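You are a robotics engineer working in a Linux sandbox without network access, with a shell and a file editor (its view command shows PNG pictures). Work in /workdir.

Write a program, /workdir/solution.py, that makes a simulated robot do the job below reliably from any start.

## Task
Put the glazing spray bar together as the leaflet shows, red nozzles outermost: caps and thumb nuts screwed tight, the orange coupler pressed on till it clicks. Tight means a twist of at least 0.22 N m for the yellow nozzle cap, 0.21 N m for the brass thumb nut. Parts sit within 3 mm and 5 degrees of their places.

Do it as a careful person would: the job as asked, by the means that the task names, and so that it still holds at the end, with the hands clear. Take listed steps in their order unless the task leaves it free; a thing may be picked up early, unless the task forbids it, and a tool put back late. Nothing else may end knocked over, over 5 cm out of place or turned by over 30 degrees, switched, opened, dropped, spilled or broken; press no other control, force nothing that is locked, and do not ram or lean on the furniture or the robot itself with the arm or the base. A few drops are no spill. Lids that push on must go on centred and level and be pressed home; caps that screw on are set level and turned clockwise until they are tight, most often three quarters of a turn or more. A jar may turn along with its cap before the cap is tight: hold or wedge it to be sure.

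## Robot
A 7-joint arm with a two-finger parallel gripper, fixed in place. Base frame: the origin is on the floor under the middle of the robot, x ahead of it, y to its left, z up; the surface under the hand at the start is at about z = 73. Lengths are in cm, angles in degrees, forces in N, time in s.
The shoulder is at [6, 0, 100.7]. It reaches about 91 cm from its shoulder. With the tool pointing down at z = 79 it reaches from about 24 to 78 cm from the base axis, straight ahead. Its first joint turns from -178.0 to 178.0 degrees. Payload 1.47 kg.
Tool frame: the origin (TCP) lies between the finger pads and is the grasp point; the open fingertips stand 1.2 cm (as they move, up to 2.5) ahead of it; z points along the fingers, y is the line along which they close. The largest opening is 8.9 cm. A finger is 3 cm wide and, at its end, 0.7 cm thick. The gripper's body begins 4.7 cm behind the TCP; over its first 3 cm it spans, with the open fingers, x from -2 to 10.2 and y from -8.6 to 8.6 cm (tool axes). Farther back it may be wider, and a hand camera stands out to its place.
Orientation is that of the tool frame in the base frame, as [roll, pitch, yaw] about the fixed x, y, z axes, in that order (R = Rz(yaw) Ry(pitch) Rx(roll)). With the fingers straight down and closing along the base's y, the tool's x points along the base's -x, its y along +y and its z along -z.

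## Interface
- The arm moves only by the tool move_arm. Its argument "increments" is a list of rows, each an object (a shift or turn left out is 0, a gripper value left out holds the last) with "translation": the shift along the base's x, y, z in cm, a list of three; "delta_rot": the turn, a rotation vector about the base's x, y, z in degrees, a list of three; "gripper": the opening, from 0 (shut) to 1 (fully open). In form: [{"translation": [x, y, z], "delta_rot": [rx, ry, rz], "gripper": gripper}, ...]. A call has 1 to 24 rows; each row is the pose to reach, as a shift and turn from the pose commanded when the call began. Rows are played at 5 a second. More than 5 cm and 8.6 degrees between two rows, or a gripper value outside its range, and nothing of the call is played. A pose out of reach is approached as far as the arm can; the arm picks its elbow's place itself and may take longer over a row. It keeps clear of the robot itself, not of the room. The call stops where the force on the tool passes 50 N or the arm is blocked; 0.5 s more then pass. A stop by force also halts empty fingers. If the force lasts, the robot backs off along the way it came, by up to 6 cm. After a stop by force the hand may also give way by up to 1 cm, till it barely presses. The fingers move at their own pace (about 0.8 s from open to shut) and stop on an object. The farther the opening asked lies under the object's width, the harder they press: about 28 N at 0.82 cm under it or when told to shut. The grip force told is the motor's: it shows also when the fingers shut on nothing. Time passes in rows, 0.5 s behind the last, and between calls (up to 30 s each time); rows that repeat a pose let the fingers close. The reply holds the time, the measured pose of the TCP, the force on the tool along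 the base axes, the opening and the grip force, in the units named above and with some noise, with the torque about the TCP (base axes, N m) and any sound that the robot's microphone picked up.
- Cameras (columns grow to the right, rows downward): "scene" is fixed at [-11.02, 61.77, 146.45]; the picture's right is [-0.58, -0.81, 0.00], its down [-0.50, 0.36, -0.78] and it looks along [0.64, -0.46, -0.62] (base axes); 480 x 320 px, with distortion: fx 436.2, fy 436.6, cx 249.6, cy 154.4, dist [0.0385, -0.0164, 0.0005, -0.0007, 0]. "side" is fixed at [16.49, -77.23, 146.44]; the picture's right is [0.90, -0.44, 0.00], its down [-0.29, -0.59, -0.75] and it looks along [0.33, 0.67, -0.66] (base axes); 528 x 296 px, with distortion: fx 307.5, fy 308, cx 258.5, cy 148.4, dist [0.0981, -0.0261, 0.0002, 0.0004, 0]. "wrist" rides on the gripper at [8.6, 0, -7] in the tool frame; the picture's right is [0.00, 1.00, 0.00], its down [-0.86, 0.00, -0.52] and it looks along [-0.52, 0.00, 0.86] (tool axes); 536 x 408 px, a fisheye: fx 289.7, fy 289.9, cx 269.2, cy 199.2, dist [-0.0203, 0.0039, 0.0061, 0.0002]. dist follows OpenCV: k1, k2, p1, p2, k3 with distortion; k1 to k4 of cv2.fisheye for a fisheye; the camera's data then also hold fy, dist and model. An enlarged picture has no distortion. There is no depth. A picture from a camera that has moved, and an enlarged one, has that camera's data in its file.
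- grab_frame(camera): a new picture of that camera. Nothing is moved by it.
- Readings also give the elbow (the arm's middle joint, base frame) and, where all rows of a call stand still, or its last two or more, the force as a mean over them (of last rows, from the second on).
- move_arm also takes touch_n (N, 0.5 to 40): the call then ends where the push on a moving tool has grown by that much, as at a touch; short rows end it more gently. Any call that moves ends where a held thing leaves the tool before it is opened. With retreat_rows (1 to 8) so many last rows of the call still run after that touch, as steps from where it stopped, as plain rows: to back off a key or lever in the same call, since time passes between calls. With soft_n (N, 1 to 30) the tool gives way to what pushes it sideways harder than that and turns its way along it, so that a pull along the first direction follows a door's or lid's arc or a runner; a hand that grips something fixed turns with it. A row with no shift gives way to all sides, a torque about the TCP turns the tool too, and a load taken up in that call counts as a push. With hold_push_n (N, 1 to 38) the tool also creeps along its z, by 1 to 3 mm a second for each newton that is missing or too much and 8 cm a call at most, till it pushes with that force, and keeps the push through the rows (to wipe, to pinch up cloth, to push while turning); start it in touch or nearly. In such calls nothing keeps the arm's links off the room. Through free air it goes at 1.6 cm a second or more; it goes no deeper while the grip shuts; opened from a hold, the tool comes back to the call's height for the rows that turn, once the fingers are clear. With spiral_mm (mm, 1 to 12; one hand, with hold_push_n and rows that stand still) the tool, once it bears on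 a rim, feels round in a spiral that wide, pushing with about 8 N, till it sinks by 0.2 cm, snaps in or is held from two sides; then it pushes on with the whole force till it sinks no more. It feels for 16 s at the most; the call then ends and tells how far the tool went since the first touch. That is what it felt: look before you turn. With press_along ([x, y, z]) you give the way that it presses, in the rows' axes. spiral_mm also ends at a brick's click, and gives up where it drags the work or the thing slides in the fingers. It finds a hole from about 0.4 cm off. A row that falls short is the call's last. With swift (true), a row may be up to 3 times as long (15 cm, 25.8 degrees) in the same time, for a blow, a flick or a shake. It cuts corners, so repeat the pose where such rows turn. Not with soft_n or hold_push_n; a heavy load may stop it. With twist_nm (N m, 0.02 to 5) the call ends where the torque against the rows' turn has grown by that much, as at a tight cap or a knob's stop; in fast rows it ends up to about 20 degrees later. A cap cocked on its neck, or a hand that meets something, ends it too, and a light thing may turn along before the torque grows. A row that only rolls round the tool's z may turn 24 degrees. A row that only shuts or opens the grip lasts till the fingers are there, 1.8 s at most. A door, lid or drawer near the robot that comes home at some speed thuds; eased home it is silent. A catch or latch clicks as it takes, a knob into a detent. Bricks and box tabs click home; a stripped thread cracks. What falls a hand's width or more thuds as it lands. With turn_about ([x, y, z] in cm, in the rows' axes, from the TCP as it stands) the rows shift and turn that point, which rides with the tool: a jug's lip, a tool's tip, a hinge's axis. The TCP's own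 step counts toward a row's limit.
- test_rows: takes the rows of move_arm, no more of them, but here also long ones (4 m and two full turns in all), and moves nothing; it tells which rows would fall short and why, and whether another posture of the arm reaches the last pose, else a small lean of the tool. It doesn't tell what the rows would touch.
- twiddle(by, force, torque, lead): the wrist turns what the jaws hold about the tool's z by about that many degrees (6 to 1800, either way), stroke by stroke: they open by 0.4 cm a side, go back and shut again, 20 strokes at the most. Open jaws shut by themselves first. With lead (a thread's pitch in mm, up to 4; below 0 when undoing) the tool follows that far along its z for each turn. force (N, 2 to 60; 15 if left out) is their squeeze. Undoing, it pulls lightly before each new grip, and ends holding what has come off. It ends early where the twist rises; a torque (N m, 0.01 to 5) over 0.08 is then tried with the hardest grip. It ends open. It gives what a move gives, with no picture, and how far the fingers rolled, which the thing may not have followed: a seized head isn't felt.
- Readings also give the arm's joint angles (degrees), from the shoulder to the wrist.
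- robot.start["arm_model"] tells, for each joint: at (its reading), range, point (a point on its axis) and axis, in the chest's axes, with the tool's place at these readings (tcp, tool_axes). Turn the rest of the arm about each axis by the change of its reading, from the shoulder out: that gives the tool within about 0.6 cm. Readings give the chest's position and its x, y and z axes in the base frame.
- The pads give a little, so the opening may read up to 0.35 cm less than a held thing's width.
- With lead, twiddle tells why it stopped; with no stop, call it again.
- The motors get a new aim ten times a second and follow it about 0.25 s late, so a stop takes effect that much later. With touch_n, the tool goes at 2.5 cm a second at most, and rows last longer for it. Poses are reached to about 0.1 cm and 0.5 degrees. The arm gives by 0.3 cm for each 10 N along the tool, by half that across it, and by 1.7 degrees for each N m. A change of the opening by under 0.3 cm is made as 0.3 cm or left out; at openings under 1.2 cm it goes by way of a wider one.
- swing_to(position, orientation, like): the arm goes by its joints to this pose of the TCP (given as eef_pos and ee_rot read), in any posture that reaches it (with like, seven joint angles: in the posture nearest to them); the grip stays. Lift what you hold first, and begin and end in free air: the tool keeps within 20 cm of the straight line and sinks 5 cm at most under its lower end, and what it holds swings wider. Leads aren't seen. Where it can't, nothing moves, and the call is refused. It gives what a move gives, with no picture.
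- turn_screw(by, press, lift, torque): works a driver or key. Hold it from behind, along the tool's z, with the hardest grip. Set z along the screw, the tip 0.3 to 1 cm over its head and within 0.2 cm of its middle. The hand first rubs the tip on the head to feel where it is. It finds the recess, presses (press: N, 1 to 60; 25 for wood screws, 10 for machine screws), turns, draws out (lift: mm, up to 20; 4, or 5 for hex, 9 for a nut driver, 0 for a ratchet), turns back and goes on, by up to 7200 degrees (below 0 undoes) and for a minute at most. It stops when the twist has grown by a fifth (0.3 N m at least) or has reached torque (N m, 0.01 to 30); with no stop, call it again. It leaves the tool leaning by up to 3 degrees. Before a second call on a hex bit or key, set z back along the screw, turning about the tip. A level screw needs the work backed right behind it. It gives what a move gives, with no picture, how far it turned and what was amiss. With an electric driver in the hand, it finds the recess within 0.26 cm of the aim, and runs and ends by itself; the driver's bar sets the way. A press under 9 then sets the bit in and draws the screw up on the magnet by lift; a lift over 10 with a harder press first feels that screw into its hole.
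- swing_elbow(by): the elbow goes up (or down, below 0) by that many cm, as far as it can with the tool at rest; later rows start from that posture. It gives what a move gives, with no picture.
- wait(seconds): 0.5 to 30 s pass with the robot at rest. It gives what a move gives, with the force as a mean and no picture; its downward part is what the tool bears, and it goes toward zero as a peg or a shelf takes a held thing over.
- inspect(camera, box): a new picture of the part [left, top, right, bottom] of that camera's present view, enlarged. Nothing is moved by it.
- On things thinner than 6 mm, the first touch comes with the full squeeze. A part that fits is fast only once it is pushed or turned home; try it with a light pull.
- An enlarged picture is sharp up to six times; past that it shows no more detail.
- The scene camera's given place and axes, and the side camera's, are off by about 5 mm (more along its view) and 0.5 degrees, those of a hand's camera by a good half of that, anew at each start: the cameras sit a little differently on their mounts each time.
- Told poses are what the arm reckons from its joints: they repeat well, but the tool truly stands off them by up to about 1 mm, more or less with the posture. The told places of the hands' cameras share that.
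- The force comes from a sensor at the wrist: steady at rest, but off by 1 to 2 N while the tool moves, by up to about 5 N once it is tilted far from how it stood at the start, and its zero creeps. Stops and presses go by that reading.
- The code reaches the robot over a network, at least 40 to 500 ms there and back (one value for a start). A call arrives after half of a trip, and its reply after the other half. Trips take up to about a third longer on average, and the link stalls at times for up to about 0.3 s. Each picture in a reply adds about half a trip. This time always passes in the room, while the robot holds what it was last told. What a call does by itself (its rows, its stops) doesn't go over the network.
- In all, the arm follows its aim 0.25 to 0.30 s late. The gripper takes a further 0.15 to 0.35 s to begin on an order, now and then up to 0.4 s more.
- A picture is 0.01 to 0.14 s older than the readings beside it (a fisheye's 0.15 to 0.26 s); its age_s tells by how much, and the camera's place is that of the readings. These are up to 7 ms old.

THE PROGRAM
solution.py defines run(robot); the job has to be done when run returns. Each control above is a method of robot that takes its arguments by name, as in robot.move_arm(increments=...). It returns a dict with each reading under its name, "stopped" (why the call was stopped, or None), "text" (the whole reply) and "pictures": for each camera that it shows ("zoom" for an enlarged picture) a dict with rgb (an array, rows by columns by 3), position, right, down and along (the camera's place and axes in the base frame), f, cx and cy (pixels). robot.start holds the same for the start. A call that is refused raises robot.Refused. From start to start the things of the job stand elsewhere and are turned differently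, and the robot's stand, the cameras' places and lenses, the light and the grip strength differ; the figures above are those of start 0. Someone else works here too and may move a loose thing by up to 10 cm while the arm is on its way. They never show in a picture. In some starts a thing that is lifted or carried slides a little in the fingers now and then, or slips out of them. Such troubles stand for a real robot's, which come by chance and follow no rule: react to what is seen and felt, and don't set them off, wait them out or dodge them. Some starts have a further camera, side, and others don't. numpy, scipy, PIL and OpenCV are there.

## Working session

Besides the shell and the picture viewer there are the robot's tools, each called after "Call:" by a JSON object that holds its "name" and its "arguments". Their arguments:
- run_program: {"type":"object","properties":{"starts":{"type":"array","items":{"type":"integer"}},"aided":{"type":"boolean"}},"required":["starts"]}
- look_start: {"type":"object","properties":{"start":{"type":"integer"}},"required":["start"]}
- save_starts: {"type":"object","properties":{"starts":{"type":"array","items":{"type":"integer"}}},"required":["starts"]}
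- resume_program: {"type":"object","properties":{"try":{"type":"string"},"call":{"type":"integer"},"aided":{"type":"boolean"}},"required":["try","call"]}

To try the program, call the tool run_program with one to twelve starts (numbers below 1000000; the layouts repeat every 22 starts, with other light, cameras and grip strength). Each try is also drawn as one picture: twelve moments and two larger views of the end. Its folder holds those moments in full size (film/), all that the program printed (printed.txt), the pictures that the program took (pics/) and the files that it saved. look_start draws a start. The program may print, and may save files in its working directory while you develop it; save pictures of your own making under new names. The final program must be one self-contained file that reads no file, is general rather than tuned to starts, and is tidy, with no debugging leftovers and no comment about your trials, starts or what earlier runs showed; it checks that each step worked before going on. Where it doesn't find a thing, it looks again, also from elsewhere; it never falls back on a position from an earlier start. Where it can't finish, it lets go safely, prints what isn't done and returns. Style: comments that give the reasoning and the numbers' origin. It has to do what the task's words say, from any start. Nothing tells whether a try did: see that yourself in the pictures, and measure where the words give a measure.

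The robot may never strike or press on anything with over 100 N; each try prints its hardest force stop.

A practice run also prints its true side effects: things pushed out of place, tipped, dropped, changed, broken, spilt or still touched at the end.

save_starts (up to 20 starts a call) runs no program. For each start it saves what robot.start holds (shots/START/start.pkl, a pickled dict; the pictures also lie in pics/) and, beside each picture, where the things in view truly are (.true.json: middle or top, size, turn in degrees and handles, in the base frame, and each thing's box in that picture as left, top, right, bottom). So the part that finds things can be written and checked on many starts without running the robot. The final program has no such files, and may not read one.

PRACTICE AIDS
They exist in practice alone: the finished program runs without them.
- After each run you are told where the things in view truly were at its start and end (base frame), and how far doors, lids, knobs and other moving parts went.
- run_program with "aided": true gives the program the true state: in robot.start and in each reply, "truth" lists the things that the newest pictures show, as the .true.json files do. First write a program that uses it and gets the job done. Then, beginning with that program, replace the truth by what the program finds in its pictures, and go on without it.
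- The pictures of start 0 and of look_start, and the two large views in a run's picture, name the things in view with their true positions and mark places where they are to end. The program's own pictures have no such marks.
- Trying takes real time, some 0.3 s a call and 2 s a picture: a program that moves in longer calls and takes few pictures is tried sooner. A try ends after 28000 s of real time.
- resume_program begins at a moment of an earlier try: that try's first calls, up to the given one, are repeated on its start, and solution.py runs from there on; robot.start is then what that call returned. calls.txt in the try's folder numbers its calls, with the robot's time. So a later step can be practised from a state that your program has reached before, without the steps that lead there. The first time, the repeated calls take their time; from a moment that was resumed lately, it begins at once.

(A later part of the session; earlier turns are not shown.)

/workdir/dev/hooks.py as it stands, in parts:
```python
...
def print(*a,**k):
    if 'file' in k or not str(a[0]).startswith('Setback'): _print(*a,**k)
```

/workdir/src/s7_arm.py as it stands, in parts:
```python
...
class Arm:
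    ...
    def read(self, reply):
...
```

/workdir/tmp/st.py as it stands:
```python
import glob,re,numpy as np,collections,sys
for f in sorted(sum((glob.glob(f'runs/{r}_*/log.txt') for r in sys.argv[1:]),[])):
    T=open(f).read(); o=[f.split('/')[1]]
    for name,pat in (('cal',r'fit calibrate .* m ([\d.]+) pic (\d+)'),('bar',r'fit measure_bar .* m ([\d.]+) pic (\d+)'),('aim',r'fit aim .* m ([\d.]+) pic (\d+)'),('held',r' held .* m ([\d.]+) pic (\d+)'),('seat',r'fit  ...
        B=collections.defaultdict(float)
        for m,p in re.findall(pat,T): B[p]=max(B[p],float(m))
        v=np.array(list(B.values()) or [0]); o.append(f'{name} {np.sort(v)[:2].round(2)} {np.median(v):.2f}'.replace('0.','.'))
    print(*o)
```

Call:
{"name": "run_program", "arguments": {"starts": [44,67,68,69,70,71,72,73,74,75,76,77]}}

```text
start 44: the program ran to its end; ended at 1553 s after 859 calls; force stops 0; side effects: none; picture: runs/025_start44/film.png
truly, at the start (base frame, cm): steel spray bar middle [57.9, -0.5, 76.8], turned -91.0 degrees; blue strainer middle [70.3, 36.4, 74.3], turned 7.0 degrees; red nozzle middle [71.6, 17.5, 74.0], turned -19.0 degrees; blue strainer middle [57.4, 19.9, 74.3], turned -125.0 degrees; green nozzle middle [38.3, 16.5, 74.2], turned 154.0 degrees; blue strainer middle [55.3, 52.4, 74.3], turned 43.0 degrees; green nozzle middle [46.9, -1.6, 74.2], turned 128.0 degrees; blue strainer middle [69.4, 9.6, 74.3], turned -125.0 degrees; red nozzle middle [64.9, 48.3, 74.0], turned -91.0 degrees; white filter middle [45.3, -10.6, 74.7], turned 99.0 degrees; filter cover middle [47.8, -24.8, 74.7], turned -84.0 degrees; yellow nozzle cap middle [45.8, 38.4, 74.4], turned -18.0 degrees; yellow nozzle cap middle [46.2, 7.3, 74.4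], turned 161.0 degrees; yellow nozzle cap middle [47.1, 27.2, 74.4], turned 74.0 degrees; yellow nozzle cap middle [82.4, 18.1, 74.4], turned 37.0 degrees; brass thumb nut middle [58.8, -48.5, 73.9], turned -142.0 degrees
truly, at the end (base frame, cm): steel spray bar middle [57.9, -0.5, 76.8], turned -91.0 degrees; red nozzle middle [58.1, 13.2, 81.3], turned -20.0 degrees; blue strainer middle [58.2, 13.2, 79.5], turned -81.0 degrees; green nozzle middle [58.0, 0.2, 81.5], turned 124.0 degrees; blue strainer middle [58.0, 0.2, 79.5], turned -4.0 degrees; green nozzle middle [58.0, 6.8, 81.5], turned 138.0 degrees; blue strainer middle [58.0, 6.7, 79.5], turned -116.0 degrees; red nozzle middle [57.9, -6.3, 81.3], turned -137.0 degrees; white filter middle [57.7, -14.7, 78.9], turned 113.0 degrees; filter cover middle [57.7, -14.6, 80.9], turned 89.0 degrees; yellow nozzle cap middle [57.9, 0.3, 80.2], turned 5.0 degrees; yellow nozzle cap middle [58.1, 13.3, 80.2], turned -133.0 degrees; yellow nozzle cap middle [58.0, 6.8, 80.2], turned 137.0 degrees; yellow nozzle cap middle [57.8, -6.2, 80.2], turned 14.0 degrees; brass thumb nut middle [63.8, -14.8, 80.5], turned 92.0 degrees; brass thumb nut middle [51.6, -14.6, 80.5], turned 140.0 degrees
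The spray bar is put together.

start 67: the program ran to its end; ended at 1758 s after 888 calls; force stops 0; side effects: none; picture: runs/025_start67/film.png
truly, at the start (base frame, cm): steel spray bar middle [42.3, -1.7, 76.8], turned 94.0 degrees; blue strainer middle [59.1, 51.2, 74.3], turned 105.0 degrees; red nozzle middle [65.0, 21.6, 74.0], turned -139.0 degrees; blue strainer middle [51.0, 50.6, 74.3], turned 149.0 degrees; green nozzle middle [31.4, 39.7, 74.2], turned 60.0 degrees; blue strainer middle [34.4, 49.1, 74.3], turned 19.0 degrees; green nozzle middle [51.4, 27.1, 74.2], turned 152.0 degrees; blue strainer middle [36.2, 26.9, 74.3], turned 165.0 degrees; red nozzle middle [63.9, 25.4, 74.0], turned 101.0 degrees; white filter middle [68.8, -36.8, 74.7], turned 128.0 degrees; filter cover middle [50.6, -29.6, 74.7], turned 5.0 degrees; yellow nozzle cap middle [52.4, 58.1, 74.4], turned 10.0 degrees; yellow nozzle cap middle [41.8, 35.5, 74.4], turned 139.0 degrees; yellow nozzle cap middle [37.0, 19.5, 74.4], turned -93.0 degrees; yellow nozzle cap middle [57.1, 7.7, 74.4], turned 83.0 degrees; brass thumb nut middle [38.1, -25.8, 73.9], turned 109.0 degrees
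truly, at the end (base frame, cm): steel spray bar middle [42.3, -1.7, 76.8], turned 94.0 degrees; red nozzle middle [43.4, -15.5, 81.3], turned 177.0 degrees; blue strainer middle [41.9, 4.0, 79.5], turned -177.0 degrees; green nozzle middle [42.9, -9.0, 81.5], turned -13.0 degrees; green nozzle middle [42.4, -2.5, 81.5], turned 114.0 degrees; blue strainer middle [42.9, -9.0, 79.5], turned 120.0 degrees; red nozzle middle [41.9, 4.0, 81.3], turned 81.0 degrees; white filter middle [41.2, 12.5, 78.9], turned 163.0 degrees; filter cover middle [41.2, 12.4, 80.9], turned 94.0 degrees; yellow nozzle cap middle [41.8, 4.0, 80.2], turned 55.0 degrees; yellow nozzle cap middle [42.8, -9.0, 80.2], turned 149.0 degrees; yellow nozzle cap middle [43.3, -15.5, 80.2], turned -73.0 degrees; yellow nozzle cap middle [42.3, -2.5, 80.2], turned 151.0 degrees; brass thumb nut middle [47.3, 12.9, 80.5], turned -46.0 degrees; brass thumb nut middle [35.1, 12.0, 80.5], turned 112.0 degrees; orange hose coupler middle [41.2, 12.4, 83.3], turned 111.0 degrees
The spray bar is put together.

start 68: the program ran to its end; ended at 1655 s after 917 calls; force stops 0; side effects: none; picture: runs/025_start68/film.png
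truly, at the start (base frame, cm): steel spray bar middle [39.5, 8.5, 76.8], turned -90.0 degrees; blue strainer middle [35.4, 47.4, 74.3], turned -174.0 degrees; red nozzle middle [39.5, 45.5, 74.0], turned 46.0 degrees; blue strainer middle [41.1, 63.0, 74.3], turned 33.0 degrees; green nozzle middle [31.8, 31.4, 74.2], turned -93.0 degrees; blue strainer middle [43.8, 31.8, 74.3], turned 84.0 degrees; green nozzle middle [23.5, 39.2, 74.2], turned -105.0 degrees; blue strainer middle [50.5, 57.9, 74.3], turned -83.0 degrees; red nozzle middle [27.0, 27.1, 74.0], turned -49.0 degrees; white filter middle [25.4, -27.0, 74.7], turned 152.0 degrees; filter cover middle [58.0, -24.3, 74.7], turned -103.0 degrees; yellow nozzle cap middle [24.9, 55.8, 74.4], turned 132.0 degrees; yellow nozzle cap middle [66.6, 40.2, 74.4], turned 121.0 degrees; yellow nozzle cap middle [54.5, 10.9, 74.4], turned -148.0 degrees; yellow nozzle cap middle [61.9, 47.0, 74.4], turned -56.0 degrees; brass thumb nut middle [39.9, -25.8, 73.9], turned -109.0 degrees
truly, at the end (base frame, cm): steel spray bar middle [39.5, 8.4, 76.8], turned -90.0 degrees; blue strainer middle [39.5, 22.2, 79.5], turned 175.0 degrees; red nozzle middle [39.6, 2.7, 81.3], turned -12.0 degrees; green nozzle middle [39.5, 15.8, 81.5], turned -123.0 degrees; blue strainer middle [39.6, 9.3, 79.5], turned 143.0 degrees; green nozzle middle [39.6, 9.3, 81.5], turned -157.0 degrees; blue strainer middle [39.6, 2.7, 79.5], turned -117.0 degrees; red nozzle middle [39.6, 22.2, 81.3], turned -68.0 degrees; white filter middle [39.6, -5.8, 78.9], turned -173.0 degrees; filter cover middle [39.6, -5.8, 80.9], turned -90.0 degrees; yellow nozzle cap middle [39.5, 22.2, 80.2], turned 170.0 degrees; yellow nozzle cap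 middle [39.5, 15.7, 80.2], turned -77.0 degrees; yellow nozzle cap middle [39.5, 2.7, 80.2], turned -134.0 degrees; yellow nozzle cap middle [39.5, 9.2, 80.2], turned 99.0 degrees; brass thumb nut middle [33.5, -5.8, 80.5], turned 69.0 degrees; brass thumb nut middle [45.7, -5.7, 80.5], turned -164.0 degrees
The spray bar is put together.

start 69: the program ran to its end; ended at 1756 s after 879 calls; force stops 0; side effects: none; picture: runs/025_start69/film.png
truly, at the start (base frame, cm): steel spray bar middle [37.7, 38.7, 76.8], turned -45.0 degrees; blue strainer middle [4.3, 59.7, 74.3], turned -139.0 degrees; red nozzle middle [-3.6, 68.7, 74.0], turned 107.0 degrees; blue strainer middle [29.2, 70.7, 74.3], turned -100.0 degrees; green nozzle middle [25.0, 73.7, 74.2], turned -96.0 degrees; blue strainer middle [55.8, 39.3, 74.3], turned -77.0 degrees; green nozzle middle [4.4, 50.8, 74.2], turned 96.0 degrees; blue strainer middle [13.2, 35.8, 74.3], turned 18.0 degrees; red nozzle middle [6.7, 54.1, 74.0], turned -30.0 degrees; white filter middle [58.4, 30.6, 74.7], turned -16.0 degrees; filter cover middle [47.0, 14.1, 74.7], turned -23.0 degrees; yellow nozzle cap middle [1.5, 63.9, 74.4], turned -136.0 degrees; yellow nozzle cap middle [14.6, 45.4, 74.4], turned 34.0 degrees; yellow nozzle cap middle [16.7, 79.9, 74.4], turned 7.0 degrees; yellow nozzle cap middle [21.6, 26.6, 74.4], turned -96.0 degrees; brass thumb nut middle [69.5, 26.7, 73.9], turned 77.0 degrees
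truly, at the end (base frame, cm): steel spray bar middle [37.7, 38.7, 76.8], turned -45.0 degrees; blue strainer middle [28.0, 48.5, 79.5], turned 35.0 degrees; red nozzle middle [41.8, 34.6, 81.3], turned 52.0 degrees; blue strainer middle [41.8, 34.6, 79.5], turned -127.0 degrees; green nozzle middle [37.2, 39.3, 81.5], turned -117.0 degrees; blue strainer middle [32.6, 43.9, 79.5], turned -170.0 degrees; green nozzle middle [32.6, 43.9, 81.5], turned 61.0 degrees; blue strainer middle [37.2, 39.3, 79.5], turned -6.0 degrees; red nozzle middle [28.0, 48.5, 81.3], turned -57.0 degrees; white filter middle [47.7, 28.7, 78.9], turned -24.0 degrees; filter cover middle [47.7, 28.7, 80.9], turned -45.0 degrees; yellow nozzle cap middle [32.5, 43.8, 80.2], turned -115.0 degrees; yellow nozzle cap middle [27.9, 48.4, 80.2], turned 111.0 degrees; yellow nozzle cap middle [41.7, 34.7, 80.2], turned 122.0 degrees; yellow nozzle cap middle [37.1, 39.2, 80.2], turned -34.0 degrees; brass thumb nut middle [43.4, 24.3, 80.5], turned -121.0 degrees
The spray bar is put together.

start 70: the program ran to its end; ended at 2159 s after 1022 calls; force stops 0; side effects: none; picture: runs/025_start70/film.png
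truly, at the start (base frame, cm): steel spray bar middle [54.8, 0.5, 76.8], turned -24.0 degrees; blue strainer middle [57.5, 17.5, 74.3], turned -24.0 degrees; red nozzle middle [50.0, 20.4, 74.0], turned -61.0 degrees; blue strainer middle [73.5, 22.2, 74.3], turned -141.0 degrees; green nozzle middle [38.4, 25.8, 74.2], turned 86.0 degrees; blue strainer middle [39.6, 35.1, 74.3], turned 175.0 degrees; green nozzle middle [64.5, 25.4, 74.2], turned -17.0 degrees; blue strainer middle [72.3, 37.7, 74.3], turned -5.0 degrees; red nozzle middle [45.6, 21.6, 74.0], turned -73.0 degrees; white filter middle [47.3, -33.6, 74.7], turned 107.0 degrees; filter cover middle [69.5, -33.3, 74.7], turned -69.0 degrees; yellow nozzle cap middle [57.1, 52.3, 74.4], turned 131.0 degrees; yellow nozzle cap middle [39.2, 46.4, 74.4], turned 21.0 degrees; yellow nozzle cap middle [46.3, 27.6, 74.4], turned -4.0 degrees; yellow nozzle cap middle [46.1, 44.0, 74.4], turned 61.0 degrees; brass thumb nut middle [57.0, -37.8, 73.9], turned 97.0 degrees
truly, at the end (base frame, cm): steel spray bar middle [54.8, 0.5, 76.8], turned -24.0 degrees; blue strainer middle [54.1, 0.8, 79.5], turned -158.0 degrees; red nozzle middle [42.2, 6.0, 81.3], turned -79.0 degrees; blue strainer middle [42.2, 6.0, 79.5], turned -16.0 degrees; green nozzle middle [48.2, 3.5, 81.5], turned 49.0 degrees; blue strainer middle [48.2, 3.4, 79.5], turned 133.0 degrees; green nozzle middle [54.1, 0.8, 81.5], turned -45.0 degrees; blue strainer middle [60.1, -1.8, 79.5], turned -53.0 degrees; red nozzle middle [60.1, -1.8, 81.3], turned -106.0 degrees; white filter middle [67.8, -5.2, 78.9], turned 132.0 degrees; filter cover middle [67.7, -5.2, 80.9], turned -24.0 degrees; yellow nozzle cap middle [60.0, -1.8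, 80.2], turned 95.0 degrees; yellow nozzle cap middle [54.1, 0.8, 80.2], turned 27.0 degrees; yellow nozzle cap middle [42.2, 6.1, 80.2], turned 60.0 degrees; yellow nozzle cap middle [48.1, 3.4, 80.2], turned 87.0 degrees; brass thumb nut middle [70.3, 0.4, 80.5], turned 0.0 degrees
The spray bar is put together.

start 71: the program ran to its end; ended at 1599 s after 839 calls; force stops 0; side effects: none; picture: runs/025_start71/film.png
truly, at the start (base frame, cm): steel spray bar middle [49.0, -4.3, 76.8], turned -90.0 degrees; blue strainer middle [36.6, 8.1, 74.3], turned -62.0 degrees; red nozzle middle [36.6, -0.7, 74.0], turned -118.0 degrees; blue strainer middle [30.4, 31.9, 74.3], turned 160.0 degrees; green nozzle middle [55.9, 15.4, 74.2], turned -127.0 degrees; blue strainer middle [64.7, 27.8, 74.3], turned 89.0 degrees; green nozzle middle [34.7, 17.4, 74.2], turned -117.0 degrees; blue strainer middle [58.6, 32.7, 74.3], turned 144.0 degrees; red nozzle middle [37.4, 43.7, 74.0], turned 129.0 degrees; white filter middle [28.7, -29.5, 74.7], turned 137.0 degrees; filter cover middle [51.0, -45.4, 74.7], turned 143.0 degrees; yellow nozzle cap middle [27.6, 23.7, 74.4], turned -101.0 degrees; yellow nozzle cap middle [35.2, 34.7, 74.4], turned 83.0 degrees; yellow nozzle cap middle [37.2, 24.3, 74.4], turned 92.0 degrees; yellow nozzle cap middle [30.6, -0.3, 74.4], turned 55.0 degrees; brass thumb nut middle [45.6, -33.3, 73.9], turned -11.0 degrees
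truly, at the end (base frame, cm): steel spray bar middle [49.0, -4.3, 76.8], turned -90.0 degrees; blue strainer middle [49.0, 3.0, 79.5], turned -73.0 degrees; red nozzle middle [49.0, -10.1, 81.3], turned -148.0 degrees; blue strainer middle [49.0, 9.5, 79.5], turned 151.0 degrees; green nozzle middle [49.0, -3.5, 81.5], turned -148.0 degrees; blue strainer middle [49.0, -3.6, 79.5], turned 68.0 degrees; green nozzle middle [49.0, 3.0, 81.5], turned -146.0 degrees; blue strainer middle [49.0, -10.1, 79.5], turned 10.0 degrees; red nozzle middle [49.0, 9.5, 81.3], turned 75.0 degrees; white filter middle [49.0, -18.5, 78.9], turned 174.0 degrees; filter cover middle [49.0, -18.5, 80.9], turned 90.0 degrees; yellow nozzle cap middle [49.0, -3.5, 80.2], turned -85.0 degrees; yellow nozzle cap middle [49.0, 3.0, 80.2], turned 110.0 degrees; yellow nozzle cap middle [49.0, 9.5, 80.2], turned 109.0 degrees; yellow nozzle cap middle [49.0, -10.0, 80.2], turned 67.0 degrees; brass thumb nut middle [55.1, -18.5, 80.5], turned -158.0 degrees
The spray bar is put together.

start 72: the program ran to its end; ended at 1531 s after 831 calls; force stops 0; side effects: none; picture: runs/025_start72/film.png
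truly, at the start (base frame, cm): steel spray bar middle [54.6, -2.1, 76.8], turned -92.0 degrees; blue strainer middle [53.0, 48.0, 74.3], turned 179.0 degrees; red nozzle middle [31.5, 38.5, 74.0], turned -123.0 degrees; blue strainer middle [42.2, 28.3, 74.3], turned 173.0 degrees; green nozzle middle [36.6, 35.3, 74.2], turned 12.0 degrees; blue strainer middle [66.0, 42.3, 74.3], turned -72.0 degrees; green nozzle middle [62.4, 20.5, 74.2], turned 55.0 degrees; blue strainer middle [69.8, 35.7, 74.3], turned -13.0 degrees; red nozzle middle [59.3, 38.1, 75.8], turned -171.0 degrees; white filter middle [57.4, -39.2, 74.7], turned -65.0 degrees; filter cover middle [73.3, -26.4, 74.7], turned -152.0 degrees; yellow nozzle cap middle [46.5, 38.7, 74.4], turned 113.0 degrees; yellow nozzle cap middle [47.6, 48.4, 74.4], turned -57.0 degrees; yellow nozzle cap middle [34.1, -2.3, 74.4], turned -53.0 degrees; yellow nozzle cap middle [35.6, 6.6, 74.4], turned 115.0 degrees; brass thumb nut middle [38.1, -11.1, 73.9], turned 91.0 degrees
truly, at the end (base frame, cm): steel spray bar middle [54.6, -2.1, 76.8], turned -92.0 degrees; red nozzle middle [55.2, 11.7, 81.3], turned -166.0 degrees; blue strainer middle [55.2, 11.7, 79.5], turned 158.0 degrees; green nozzle middle [55.0, 5.2, 81.5], turned -32.0 degrees; blue strainer middle [54.5, -7.8, 79.5], turned -112.0 degrees; green nozzle middle [54.7, -1.3, 81.5], turned 33.0 degrees; blue strainer middle [54.7, -1.3, 79.5], turned -34.0 degrees; red nozzle middle [54.5, -7.8, 81.3], turned 143.0 degrees; white filter middle [54.1, -16.3, 78.9], turned -53.0 degrees; filter cover middle [54.2, -16.2, 80.9], turned 88.0 degrees; yellow nozzle cap middle [54.7, -1.3, 80.2], turned 90.0 degrees; yellow nozzle cap middle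 [54.4, -7.8, 80.2], turned -92.0 degrees; yellow nozzle cap middle [54.9, 5.2, 80.2], turned 34.0 degrees; yellow nozzle cap middle [55.1, 11.7, 80.2], turned -178.0 degrees; brass thumb nut middle [48.0, -16.0, 80.5], turned -101.0 degrees; brass thumb nut middle [60.2, -16.5, 80.5], turned -155.0 degrees
The spray bar is put together.

start 73: the program ran to its end; ended at 1935 s after 921 calls; force stops 0; side effects: none; picture: runs/025_start73/film.png
truly, at the start (base frame, cm): steel spray bar middle [54.1, 4.5, 76.8], turned -86.0 degrees; blue strainer middle [64.0, 35.6, 74.3], turned -159.0 degrees; red nozzle middle [49.6, 25.4, 74.0], turned 54.0 degrees; blue strainer middle [50.4, 55.8, 74.3], turned 65.0 degrees; green nozzle middle [55.4, 52.0, 74.2], turned 66.0 degrees; blue strainer middle [39.0, 50.3, 74.3], turned 169.0 degrees; green nozzle middle [33.6, 51.9, 74.2], turned -178.0 degrees; blue strainer middle [29.5, 19.7, 74.3], turned 132.0 degrees; red nozzle middle [33.8, 10.1, 74.0], turned 39.0 degrees; white filter middle [28.2, -22.8, 74.7], turned -169.0 degrees; filter cover middle [38.6, -16.8, 74.7], turned -12.0 degrees; yellow nozzle cap middle [31.6, 27.1, 74.4], turned 36.0 degrees; yellow nozzle cap middle [35.0, 33.4, 74.4], turned -171.0 degrees; yellow nozzle cap middle [41.3, 33.5, 74.4], turned 93.0 degrees; yellow nozzle cap middle [35.4, -4.3, 74.4], turned 112.0 degrees; brass thumb nut middle [49.9, -20.4, 73.9], turned -117.0 degrees
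truly, at the end (base frame, cm): steel spray bar middle [54.1, 4.5, 76.8], turned -86.0 degrees; blue strainer middle [54.0, 5.3, 79.5], turned 177.0 degrees; red nozzle middle [54.4, -1.2, 81.3], turned 21.0 degrees; blue strainer middle [54.4, -1.2, 79.5], turned -86.0 degrees; green nozzle middle [54.0, 5.3, 81.5], turned 15.0 degrees; blue strainer middle [53.0, 18.2, 79.5], turned 146.0 degrees; green nozzle middle [53.6, 11.8, 81.5], turned 133.0 degrees; blue strainer middle [53.6, 11.8, 79.5], turned 117.0 degrees; red nozzle middle [53.1, 18.2, 81.3], turned 38.0 degrees; filter cover middle [55.1, -9.6, 80.9], turned -86.0 degrees; yellow nozzle cap middle [54.0, 5.3, 80.2], turned 65.0 degrees; yellow nozzle cap middle [53.0, 18.3, 80.2], turned -130.0 degrees; yellow nozzle cap middle [53.5, 11.8, 80.2], turned 72.0 degrees; yellow nozzle cap middle [54.5, -1.2, 80.2], turned -14.0 degrees; brass thumb nut middle [49.1, -10.1, 80.5], turned 61.0 degrees; brass thumb nut middle [61.2, -9.2, 80.5], turned 67.0 degrees
The spray bar is put together.

start 74: the program ran to its end; ended at 1597 s after 837 calls; force stops 0; side effects: none; picture: runs/025_start74/film.png
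truly, at the start (base frame, cm): steel spray bar middle [50.4, 5.4, 76.8], turned -6.0 degrees; blue strainer middle [55.5, 17.8, 74.3], turned -60.0 degrees; red nozzle middle [59.2, 56.3, 74.0], turned 84.0 degrees; blue strainer middle [73.6, 36.4, 74.3], turned 101.0 degrees; green nozzle middle [36.6, 22.9, 74.2], turned -141.0 degrees; blue strainer middle [35.4, 34.0, 74.3], turned -128.0 degrees; green nozzle middle [39.4, 57.3, 74.2], turned 34.0 degrees; blue strainer middle [43.4, 35.7, 74.3], turned -7.0 degrees; red nozzle middle [33.5, 58.7, 74.0], turned -35.0 degrees; white filter middle [55.0, -22.5, 74.7], turned -73.0 degrees; filter cover middle [52.8, -11.2, 74.7], turned -69.0 degrees; yellow nozzle cap middle [43.5, 50.3, 74.4], turned 42.0 degrees; yellow nozzle cap middle [67.9, 33.3, 74.4], turned 32.0 degrees; yellow nozzle cap middle [60.3, 27.4, 74.4], turned -162.0 degrees; yellow nozzle cap middle [64.7, 18.5, 74.4], turned 127.0 degrees; brass thumb nut middle [58.8, -35.3, 73.9], turned -130.0 degrees
truly, at the end (base frame, cm): steel spray bar middle [50.4, 5.4, 76.8], turned -6.0 degrees; blue strainer middle [49.7, 5.5, 79.5], turned -68.0 degrees; red nozzle middle [56.1, 4.8, 81.3], turned 25.0 degrees; blue strainer middle [56.1, 4.8, 79.5], turned -12.0 degrees; green nozzle middle [43.2, 6.1, 81.5], turned -167.0 degrees; blue strainer middle [36.7, 6.7, 79.5], turned -162.0 degrees; green nozzle middle [49.6, 5.5, 81.5], turned -19.0 degrees; blue strainer middle [43.2, 6.1, 79.5], turned -43.0 degrees; red nozzle middle [36.7, 6.7, 81.3], turned -89.0 degrees; white filter middle [64.5, 4.0, 78.9], turned -39.0 degrees; filter cover middle [64.5, 3.9, 80.9], turned 174.0 degrees; yellow nozzle cap middle [43.1, 6.1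, 80.2], turned 72.0 degrees; yellow nozzle cap middle [56.1, 4.8, 80.2], turned 15.0 degrees; yellow nozzle cap middle [49.6, 5.5, 80.2], turned 64.0 degrees; yellow nozzle cap middle [36.7, 6.8, 80.2], turned -157.0 degrees; brass thumb nut middle [65.1, 10.0, 80.5], turned 53.0 degrees
The spray bar is put together.

start 75: the program ran to its end; ended at 1462 s after 778 calls; force stops 0; side effects: none; picture: runs/025_start75/film.png
truly, at the start (base frame, cm): steel spray bar middle [46.2, 26.5, 76.8], turned -49.0 degrees; blue strainer middle [21.9, 42.9, 74.3], turned -27.0 degrees; red nozzle middle [12.2, 63.0, 74.1], turned 100.0 degrees; blue strainer middle [32.5, 46.4, 74.3], turned -113.0 degrees; green nozzle middle [12.4, 55.7, 74.2], turned -144.0 degrees; blue strainer middle [8.5, 40.2, 74.3], turned -92.0 degrees; green nozzle middle [50.7, 43.6, 74.2], turned -72.0 degrees; blue strainer middle [14.1, 47.4, 74.3], turned -10.0 degrees; red nozzle middle [39.3, 52.5, 74.0], turned -67.0 degrees; white filter middle [65.7, 15.9, 74.7], turned -38.0 degrees; filter cover middle [81.1, 26.2, 74.7], turned -138.0 degrees; yellow nozzle cap middle [18.1, 24.6, 74.4], turned -5.0 degrees; yellow nozzle cap middle [4.7, 68.8, 74.4], turned -44.0 degrees; yellow nozzle cap middle [27.7, 65.2, 74.4], turned 136.0 degrees; yellow nozzle cap middle [31.1, 17.7, 74.4], turned 57.0 degrees; brass thumb nut middle [64.7, 2.2, 73.9], turned 6.0 degrees
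truly, at the end (base frame, cm): steel spray bar middle [46.2, 26.5, 76.8], turned -49.0 degrees; blue strainer middle [45.7, 27.0, 79.5], turned -53.0 degrees; red nozzle middle [37.3, 36.9, 81.3], turned 66.0 degrees; blue strainer middle [50.0, 22.2, 79.5], turned -119.0 degrees; green nozzle middle [41.5, 32.0, 81.5], turned 166.0 degrees; blue strainer middle [41.5, 32.1, 79.5], turned -125.0 degrees; green nozzle middle [45.7, 27.0, 81.5], turned -84.0 degrees; blue strainer middle [37.2, 36.9, 79.5], turned -35.0 degrees; red nozzle middle [50.0, 22.2, 81.3], turned -102.0 degrees; white filter middle [55.5, 15.8, 79.0], turned -50.0 degrees; filter cover middle [55.5, 15.9, 80.9], turned 131.0 degrees; yellow nozzle cap middle [41.4, 32.0, 80.2], turned 60.0 degrees; yellow nozzle cap middle [45.7, 27.1, 80.2], turned -14.0 degrees; yellow nozzle cap middle [49.9, 22.2, 80.2], turned -143.0 degrees; yellow nozzle cap middle [37.2, 36.9, 80.2], turned 145.0 degrees; brass thumb nut middle [60.1, 19.8, 80.5], turned -134.0 degrees
The spray bar is put together.

start 76: the program ran to its end; ended at 1760 s after 913 calls; force stops 0; side effects: none; picture: runs/025_start76/film.png
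truly, at the start (base frame, cm): steel spray bar middle [42.1, -34.0, 76.8], turned -135.0 degrees; blue strainer middle [48.1, 2.8, 74.3], turned -23.0 degrees; red nozzle middle [45.5, -14.5, 74.0], turned 75.0 degrees; blue strainer middle [80.5, -20.9, 74.3], turned 150.0 degrees; green nozzle middle [68.4, -25.7, 74.2], turned 97.0 degrees; blue strainer middle [53.1, -12.7, 74.3], turned -96.0 degrees; green nozzle middle [69.6, 11.0, 74.2], turned 93.0 degrees; blue strainer middle [38.6, -23.1, 74.3], turned 161.0 degrees; red nozzle middle [65.8, 3.5, 74.0], turned -120.0 degrees; white filter middle [30.5, -30.0, 74.7], turned 116.0 degrees; filter cover middle [10.7, -69.0, 74.7], turned 38.0 degrees; yellow nozzle cap middle [50.3, -5.3, 74.4], turned -98.0 degrees; yellow nozzle cap middle [59.8, -1.4, 74.4], turned -138.0 degrees; yellow nozzle cap middle [58.6, 5.5, 74.4], turned -179.0 degrees; yellow nozzle cap middle [55.5, -37.1, 74.4], turned -121.0 degrees; brass thumb nut middle [16.3, -45.8, 73.9], turned 18.0 degrees
truly, at the end (base frame, cm): steel spray bar middle [42.1, -34.0, 76.8], turned -134.0 degrees; blue strainer middle [47.3, -28.8, 79.5], turned 166.0 degrees; red nozzle middle [51.8, -24.2, 81.3], turned 64.0 degrees; blue strainer middle [38.1, -38.1, 79.5], turned 34.0 degrees; green nozzle middle [42.7, -33.5, 81.5], turned 75.0 degrees; blue strainer middle [42.7, -33.5, 79.5], turned -123.0 degrees; green nozzle middle [47.3, -28.8, 81.5], turned 45.0 degrees; blue strainer middle [51.8, -24.2, 79.5], turned 157.0 degrees; red nozzle middle [38.2, -38.2, 81.3], turned -175.0 degrees; white filter middle [32.2, -44.1, 78.9], turned 116.0 degrees; filter cover middle [32.2, -44.2, 80.9], turned -134.0 degrees; yellow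 nozzle cap middle [47.2, -28.8, 80.2], turned -49.0 degrees; yellow nozzle cap middle [42.7, -33.4, 80.2], turned -96.0 degrees; yellow nozzle cap middle [51.8, -24.1, 80.2], turned -168.0 degrees; yellow nozzle cap middle [38.1, -38.1, 80.2], turned -145.0 degrees; brass thumb nut middle [27.8, -39.9, 80.5], turned -167.0 degrees
The spray bar is put together.

start 77: the program ran to its end; ended at 1512 s after 811 calls; force stops 0; side effects: none; picture: runs/025_start77/film.png
truly, at the start (base frame, cm): steel spray bar middle [42.9, 27.5, 76.8], turned 74.0 degrees; blue strainer middle [26.6, 35.6, 74.3], turned 151.0 degrees; red nozzle middle [3.7, 60.0, 74.0], turned 14.0 degrees; blue strainer middle [0.5, 51.2, 74.3], turned 83.0 degrees; green nozzle middle [31.0, 57.6, 74.2], turned -159.0 degrees; blue strainer middle [11.2, 54.4, 74.3], turned 69.0 degrees; green nozzle middle [8.3, 58.8, 74.2], turned 140.0 degrees; blue strainer middle [15.3, 51.1, 74.3], turned 21.0 degrees; red nozzle middle [7.4, 41.2, 74.0], turned 83.0 degrees; white filter middle [56.8, -4.5, 74.7], turned -165.0 degrees; filter cover middle [67.7, 19.1, 74.7], turned 113.0 degrees; yellow nozzle cap middle [36.4, 48.7, 74.4], turned -61.0 degrees; yellow nozzle cap middle [25.3, 73.8, 74.4], turned -19.0 degrees; yellow nozzle cap middle [30.2, 41.9, 74.4], turned 150.0 degrees; yellow nozzle cap middle [32.9, 67.0, 74.4], turned -166.0 degrees; brass thumb nut middle [71.7, 8.8, 73.9], turned -31.0 degrees
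truly, at the end (base frame, cm): steel spray bar middle [42.9, 27.5, 76.8], turned 74.0 degrees; blue strainer middle [42.8, 26.7, 79.5], turned 126.0 degrees; red nozzle middle [44.5, 33.0, 81.3], turned -37.0 degrees; blue strainer middle [41.0, 20.5, 79.5], turned 22.0 degrees; green nozzle middle [41.0, 20.4, 81.5], turned 153.0 degrees; blue strainer middle [39.2, 14.2, 79.5], turned 15.0 degrees; green nozzle middle [42.8, 26.7, 81.5], turned 87.0 degrees; blue strainer middle [44.4, 33.0, 79.5], turned 62.0 degrees; red nozzle middle [39.2, 14.2, 81.3], turned 15.0 degrees; filter cover middle [46.7, 41.1, 80.9], turned 75.0 degrees; yellow nozzle cap middle [40.9, 20.4, 80.2], turned -22.0 degrees; yellow nozzle cap middle [44.4, 32.9, 80.2], turned 68.0 degrees; yellow nozzle cap middle [39.2, 14.2, 80.2], turned -177.0 degrees; yellow nozzle cap middle [42.7, 26.7, 80.2], turned -138.0 degrees; brass thumb nut middle [40.8, 42.8, 80.5], turned 116.0 degrees; brass thumb nut middle [52.6, 39.5, 80.5], turned 38.0 degrees
The spray bar is put together.
```

```bash
cd /workdir && cp -r src src_bak8 && cat sm.py | head -20 && python3 sm.py 025 | cut -c1-260; python3 tmp/st.py 025
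```

```text
import sys,glob,re
for d in sorted(glob.glob(f'runs/{sys.argv[1]}*'),key=lambda d:int(d.split('start')[1].split('_')[0])):
    try: L=open(d+'/log.txt').read().split('\n')
    except FileNotFoundError: print(d,'no log'); continue
    g=lambda p:[m for l in L for m in re.findall(p,l)]
    mn=lambda p:min(map(float,g(p)),default=0)
    ch=[eval(x) for x in g(r'CHECK .* True m \S+ (\[.*\])')]
    print(d[5:],'z',g(r'^mount.* z (\S+)')[:1],'done',len(g('CHECK .* True')),'sinks',len(g(' sink short')),'regr',len(g(' put_down')),'minm ex',mn(r' examine .* m (\S+)'),'held',mn(r' held .* m (\S+)'),'chk',mn(r'CHECK .* True m ([\d.]+)'),
      'maxoff',max([max(map(abs,c[:2])) for c in ch],default=0),max([abs(c[2]) for c in ch],default=0),'turn',[int(x[1:]) for x in g(r'screwed \w+ (-\S+)')],'Tz',max(map(float,g(r'move_arm .* Tz (\S+)')),default=0),'gf',max(map(float,g(r' gf (\S+)'))),'heard',sorted(set(g(r'heard: (.*)'))),'noway',len(g(' noway')))
025_start44 z ['73.05'] done 17 sinks 17 regr 6 minm ex 0.765 held 0.58 chk 0.575 maxoff 0.14 0.16 turn [1086, 1102, 1085, 1082, 2181, 2163] Tz 0.4 gf 28.6 heard ['snap'] noway 0
025_start67 z ['73.15'] done 17 sinks 19 regr 5 minm ex 0.734 held 0.63 chk 0.667 maxoff 0.15 0.16 turn [1094, 1085, 1087, 1085, 2167, 2171] Tz 0.36 gf 28.8 heard ['snap'] noway 0
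025_start68 z ['73.02'] done 17 sinks 21 regr 7 minm ex 0.022 held 0.58 chk 0.615 maxoff 0.11 0.09 turn [1085, 1093, 1100, 1082, 2173, 2176] Tz 0.35 gf 28.7 heard ['snap'] noway 0
025_start69 z ['73.061'] done 17 sinks 17 regr 5 minm ex 0.732 held 0.61 chk 0.606 maxoff 0.12 0.17 turn [1087, 1085, 1099, 1096, 2167, 2170] Tz 0.41 gf 28.8 heard ['snap'] noway 0
025_start70 z ['73.07'] done 17 sinks 17 regr 11 minm ex 0.671 held 0.63 chk 0.673 maxoff 0.09 0.14 turn [1083, 1082, 1097, 1092, 2167, 2169] Tz 0.43 gf 28.7 heard ['snap', 'thud'] noway 0
025_start71 z ['73.022'] done 17 sinks 17 regr 3 minm ex 0.69 held 0.57 chk 0.638 maxoff 0.12 0.11 turn [1089, 1081, 1087, 1083, 2184, 2163] Tz 0.48 gf 28.8 heard ['snap'] noway 0
025_start72 z ['73.02'] done 17 sinks 19 regr 4 minm ex 0.368 held 0.56 chk 0.611 maxoff 0.15 0.15 turn [1082, 1088, 1082, 1083, 2185, 2163] Tz 0.44 gf 28.7 heard ['snap'] noway 0
025_start73 z ['73.06'] done 17 sinks 17 regr 6 minm ex 0.625 held 0.33 chk 0.649 maxoff 0.16 0.12 turn [1084, 1086, 1086, 1083, 2182, 2182] Tz 0.54 gf 28.8 heard ['snap'] noway 0
025_start74 z ['73.05'] done 17 sinks 17 regr 3 minm ex 0.739 held 0.59 chk 0.638 maxoff 0.11 0.16 turn [1097, 1086, 1083, 1094, 2183, 2165] Tz 0.35 gf 28.8 heard ['snap'] noway 0
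025_start75 z ['73.001'] done 17 sinks 17 regr 2 minm ex 0.781 held 0.61 chk 0.588 maxoff 0.14 0.17 turn [1096, 1083, 1090, 1084, 2170, 2162] Tz 0.37 gf 28.7 heard ['snap'] noway 0
025_start76 z ['73.04'] done 17 sinks 17 regr 4 minm ex 0.642 held 0.58 chk 0.588 maxoff 0.13 0.14 turn [1093, 1088, 1086, 1100, 2184, 2182] Tz 0.37 gf 28.7 heard ['snap'] noway 0
025_start77 z ['73.08'] done 17 sinks 19 regr 5 minm ex 0.609 held 0.55 chk 0.62 maxoff 0.14 0.12 turn [1082, 1084, 1087, 1091, 2163, 2169] Tz 0.4 gf 28.8 heard ['snap'] noway 0
025_start44 cal [.68 .68] .74 bar [.78 .79] .79 aim [.55 .57] .76 held [.58 .59] .76 seat [.57 .63] .77 exam [.76 .78] .85
025_start67 cal [.67 .7 ] .75 bar [.67 .78] .78 aim [.59 .6 ] .78 held [.63 .63] .76 seat [.67 .67] .77 exam [.73 .76] .84
025_start68 cal [.74 .76] .81 bar [.71 .84] .84 aim [.62 .65] .77 held [.58 .59] .73 seat [.62 .68] .77 exam [.02 .02] .82
025_start69 cal [.68 .69] .72 bar [.63 .78] .78 aim [.56 .68] .79 held [.61 .61] .76 seat [.61 .66] .77 exam [.73 .74] .84
025_start70 cal [.71 .71] .77 bar [.64 .65] .78 aim [.54 .63] .77 held [.63 .64] .74 seat [.17 .2 ] .75 exam [.67 .72] .80
025_start71 cal [.7  .72] .77 bar [.64 .77] .77 aim [.58 .59] .78 held [.57 .58] .76 seat [.64 .66] .77 exam [.69 .75] .85
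025_start72 cal [.67 .69] .72 bar [.79 .8 ] .79 aim [.56 .57] .80 held [.56 .56] .76 seat [.61 .68] .78 exam [.37 .74] .84
025_start73 cal [.71 .71] .76 bar [.65 .74] .77 aim [.6  .69] .78 held [.33 .48] .75 seat [.65 .65] .77 exam [.62 .64] .82
025_start74 cal [.66 .68] .74 bar [.66 .79] .80 aim [.53 .61] .79 held [.59 .61] .75 seat [.64 .67] .78 exam [.74 .76] .84
025_start75 cal [.68 .69] .74 bar [.82 .84] .83 aim [.58 .63] .76 held [.61 .62] .77 seat [.59 .68] .77 exam [.78 .78] .83
025_start76 cal [.7  .71] .78 bar [.67 .68] .78 aim [.57 .58] .76 held [.58 .61] .77 seat [.59 .66] .76 exam [.64 .74] .83
025_start77 cal [.74 .76] .80 bar [.86 .87] .87 aim [.58 .7 ] .81 held [.55 .58] .75 seat [.62 .66] .79 exam [.61 .72] .82
```

```bash
cd /workdir && grep -H -E 'SETBACK|DRAG|thud|REFUSED' runs/025_*/log.txt | cut -c10-200; for s in 68 72 73; do echo == $s; grep -E ' examine| held' runs/025_start$s/log.txt | awk '{for(i=1;i<=NF;i++) if($i=="m" && $(i+1)<0.5) print}' | cut -c1-170; done
```

```text
start67/log.txt:SETBACK the cover slipped out of the fingers
start68/log.txt:SETBACK the yellow cap isn't where it was
start69/log.txt:SETBACK the fingers missed the blue strainer
start70/log.txt:SETBACK the fingers missed the blue strainer
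start70/log.txt:   #757 swing_to  [67.32, -21.0, 85.74] w 0.0 gf 19.1 F [1.2, 3.6, 1.5] Tz 0.01 STOP the held thing left the tool; the commanded pose is now the measured one heard: thud
start70/log.txt:SETBACK the brass nut slipped out of the fingers
start71/log.txt:SETBACK the fingers missed the blue strainer
start73/log.txt:SETBACK the fingers missed the green nozzle
start74/log.txt:SETBACK the fingers missed the yellow cap
start76/log.txt:SETBACK the fingers missed the blue strainer
start76/log.txt:SETBACK no blue strainer was found that could be picked up
== 68
 examine yellow cap [66.50 40.15 73.02 t0.0 y0] -> yellow cap [68.33 38.26 73.01 t1.5 y-0] m 0.023 pic 76 0.7s
 examine yellow cap [66.50 40.15 73.02 t0.0 y0] -> brass nut [67.75 40.24 73.03 t1.6 y-0] m 0.025 pic 77 0.7s
 examine yellow cap [66.50 40.15 73.02 t0.0 y0] -> brass nut [67.87 39.98 73.01 t0.3 y-0] m 0.022 pic 78 0.7s
== 72
 examine orange coupler [43.90 -26.85 73.02 t0.0 y0] -> orange coupler [44.50 -27.85 74.27 t91.2 y-62] m 0.368 pic 107 6.9s
== 73
 held True [1.25, -0.27, 1.81] axis [-0.85, 0.26, 0.46] m 0.48 pic 62
 held False [-1.06, -0.0, 2.85] axis [0.02, 0.0, -1.0] m 0.33 pic 73
```

```bash
cd /workdir && for s in 67 68 72 77; do echo == $s; grep -B1 -A1 -E 'sink short (0\.[3-9]|[1-9])' runs/025_start$s/log.txt | grep -E 'sink|held' | cut -c1-110 | head -4;  grep -E 'grabbed|sink short' runs/025_start$s/log.txt | grep -B1 -E 'sink short (0\.[3-9]|[1-9])' | grep grabbed | cut -c1-40; done
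```

```text
== 67
 sink short 0.641 side [0.02, -0.01] F [-0.8, 0.5, 0.2]
 sink short 0.792 side [-0.08, 0.04] F [-2.9, 1.8, -0.4]
 sink short 0.409 side [0.1, -0.0] F [0.1, 0.9, -0.6]
 grabbed orange coupler hold [0.06, 0.01
== 68
 sink short 1.308 side [0.02, -0.03] F [0.0, -0.1, 0.3]
 sink short 1.281 side [-0.02, -0.06] F [-0.3, -0.1, 0.4]
 sink short 0.995 side [0.09, 0.03] F [0.4, 0.0, 0.2]
 sink short 1.05 side [-0.0, -0.05] F [-0.1, -0.1, 0.8]
 grabbed orange coupler hold [0.02, -0.0
== 72
 sink short 1.283 side [-0.0, 0.06] F [0.0, -0.9, 0.5]
 sink short 1.466 side [-0.01, -0.1] F [0.0, -0.8, 0.7]
 grabbed orange coupler hold [-0.01, 0.0
== 77
 sink short 1.244 side [0.04, -0.0] F [-0.3, 0.8, -1.1]
 sink short 1.25 side [-0.08, -0.02] F [-0.5, 1.1, -0.8]
 grabbed orange coupler hold [-0.09, -0.
```

```bash
cd /workdir && cat build.py && for n in 100 105 110 115; do echo -n "$n: "; cat src/s*.py | awk -v n=$n 'length>n' | wc -l; done; cat > dev/lint.py <<'E'
# unused names / attributes, long lines, AST comparison with an older source dir
import ast,glob,sys,re,collections,difflib
def src(d): return ''.join(open(f).read() for f in sorted(glob.glob(d+'/s*.py')))
S=src('src'); T=ast.parse(S)
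used=collections.Counter([n.id for n in ast.walk(T) if isinstance(n,ast.Name) and isinstance(n.ctx,ast.Load)]+[n.attr for n in ast.walk(T) if isinstance(n,ast.Attribute) and isinstance(n.ctx,ast.Load)])
defs={n.name for n in ast.walk(T) if isinstance(n,(ast.FunctionDef,ast.ClassDef))}|{n.attr for n in ast.walk(T) if isinstance(n,ast.Attribute) and isinstance(n.ctx,ast.Store)}|{n.id for n in ast.walk(T) if isinstance(n,ast.Name) and isinstance(n.ctx,ast.Store)}|{a.asname or a.name for n in ast.walk(T) if isinstance(n,(ast.Import,ast.ImportFrom)) for a in n.names}
print('unused',sorted(d for d in defs if not used[d] and not d.startswith('_')))
for f in ast.walk(T):
    if isinstance(f,ast.FunctionDef):
        st={n.id for n in ast.walk(f) if isinstance(n,ast.Name) and isinstance(n.ctx,ast.Store)}|{a.arg for a in f.args.args}; ld={n.id for n in ast.walk(f) if isinstance(n,ast.Name) and isinstance(n.ctx,ast.Load)}
        if st-ld-{'_','self'}: print('local',f.name,st-ld-{'_','self'})
print('long',[(i+1,len(l)) for i,l in enumerate(S.split('\n')) if len(l)>110],len(S.split('\n')))
def bare(s):
    t=ast.parse(s)
    for n in ast.walk(t):
        if isinstance(n,(ast.FunctionDef,ast.ClassDef,ast.Module)) and ast.get_docstring(n): n.body=n.body[1:] or [ast.Pass()]
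    return ast.unparse(t).split('\n')
if len(sys.argv)>1: print('\n'.join(l[:230] for l in difflib.unified_diff(bare(src(sys.argv[1])),bare(S),n=0,lineterm='') if not l.startswith('@@')))
E
python3 dev/lint.py
```

```text
import sys,glob
# python3 build.py [extra files...]  -> solution.py
src=''.join(open(f).read() for f in sorted(glob.glob('/workdir/src/s*.py')))
for f in sys.argv[1:]: src+='\n\n'+open(f).read()
open('/workdir/solution.py','w').write(src); compile(src,'solution.py','exec'); print(len(src.splitlines()),'lines')
100: 75
105: 39
110: 15
115: 5
unused ['slice_votes']
local __init__ {'slice_votes'}
long [(883, 116), (1036, 117), (1039, 121), (1041, 117), (1082, 113), (1149, 112), (1150, 113), (1206, 111), (1443, 115), (1562, 115), (1579, 111), (1647, 114), (1705, 116), (1723, 111), (1887, 111)] 2128
```

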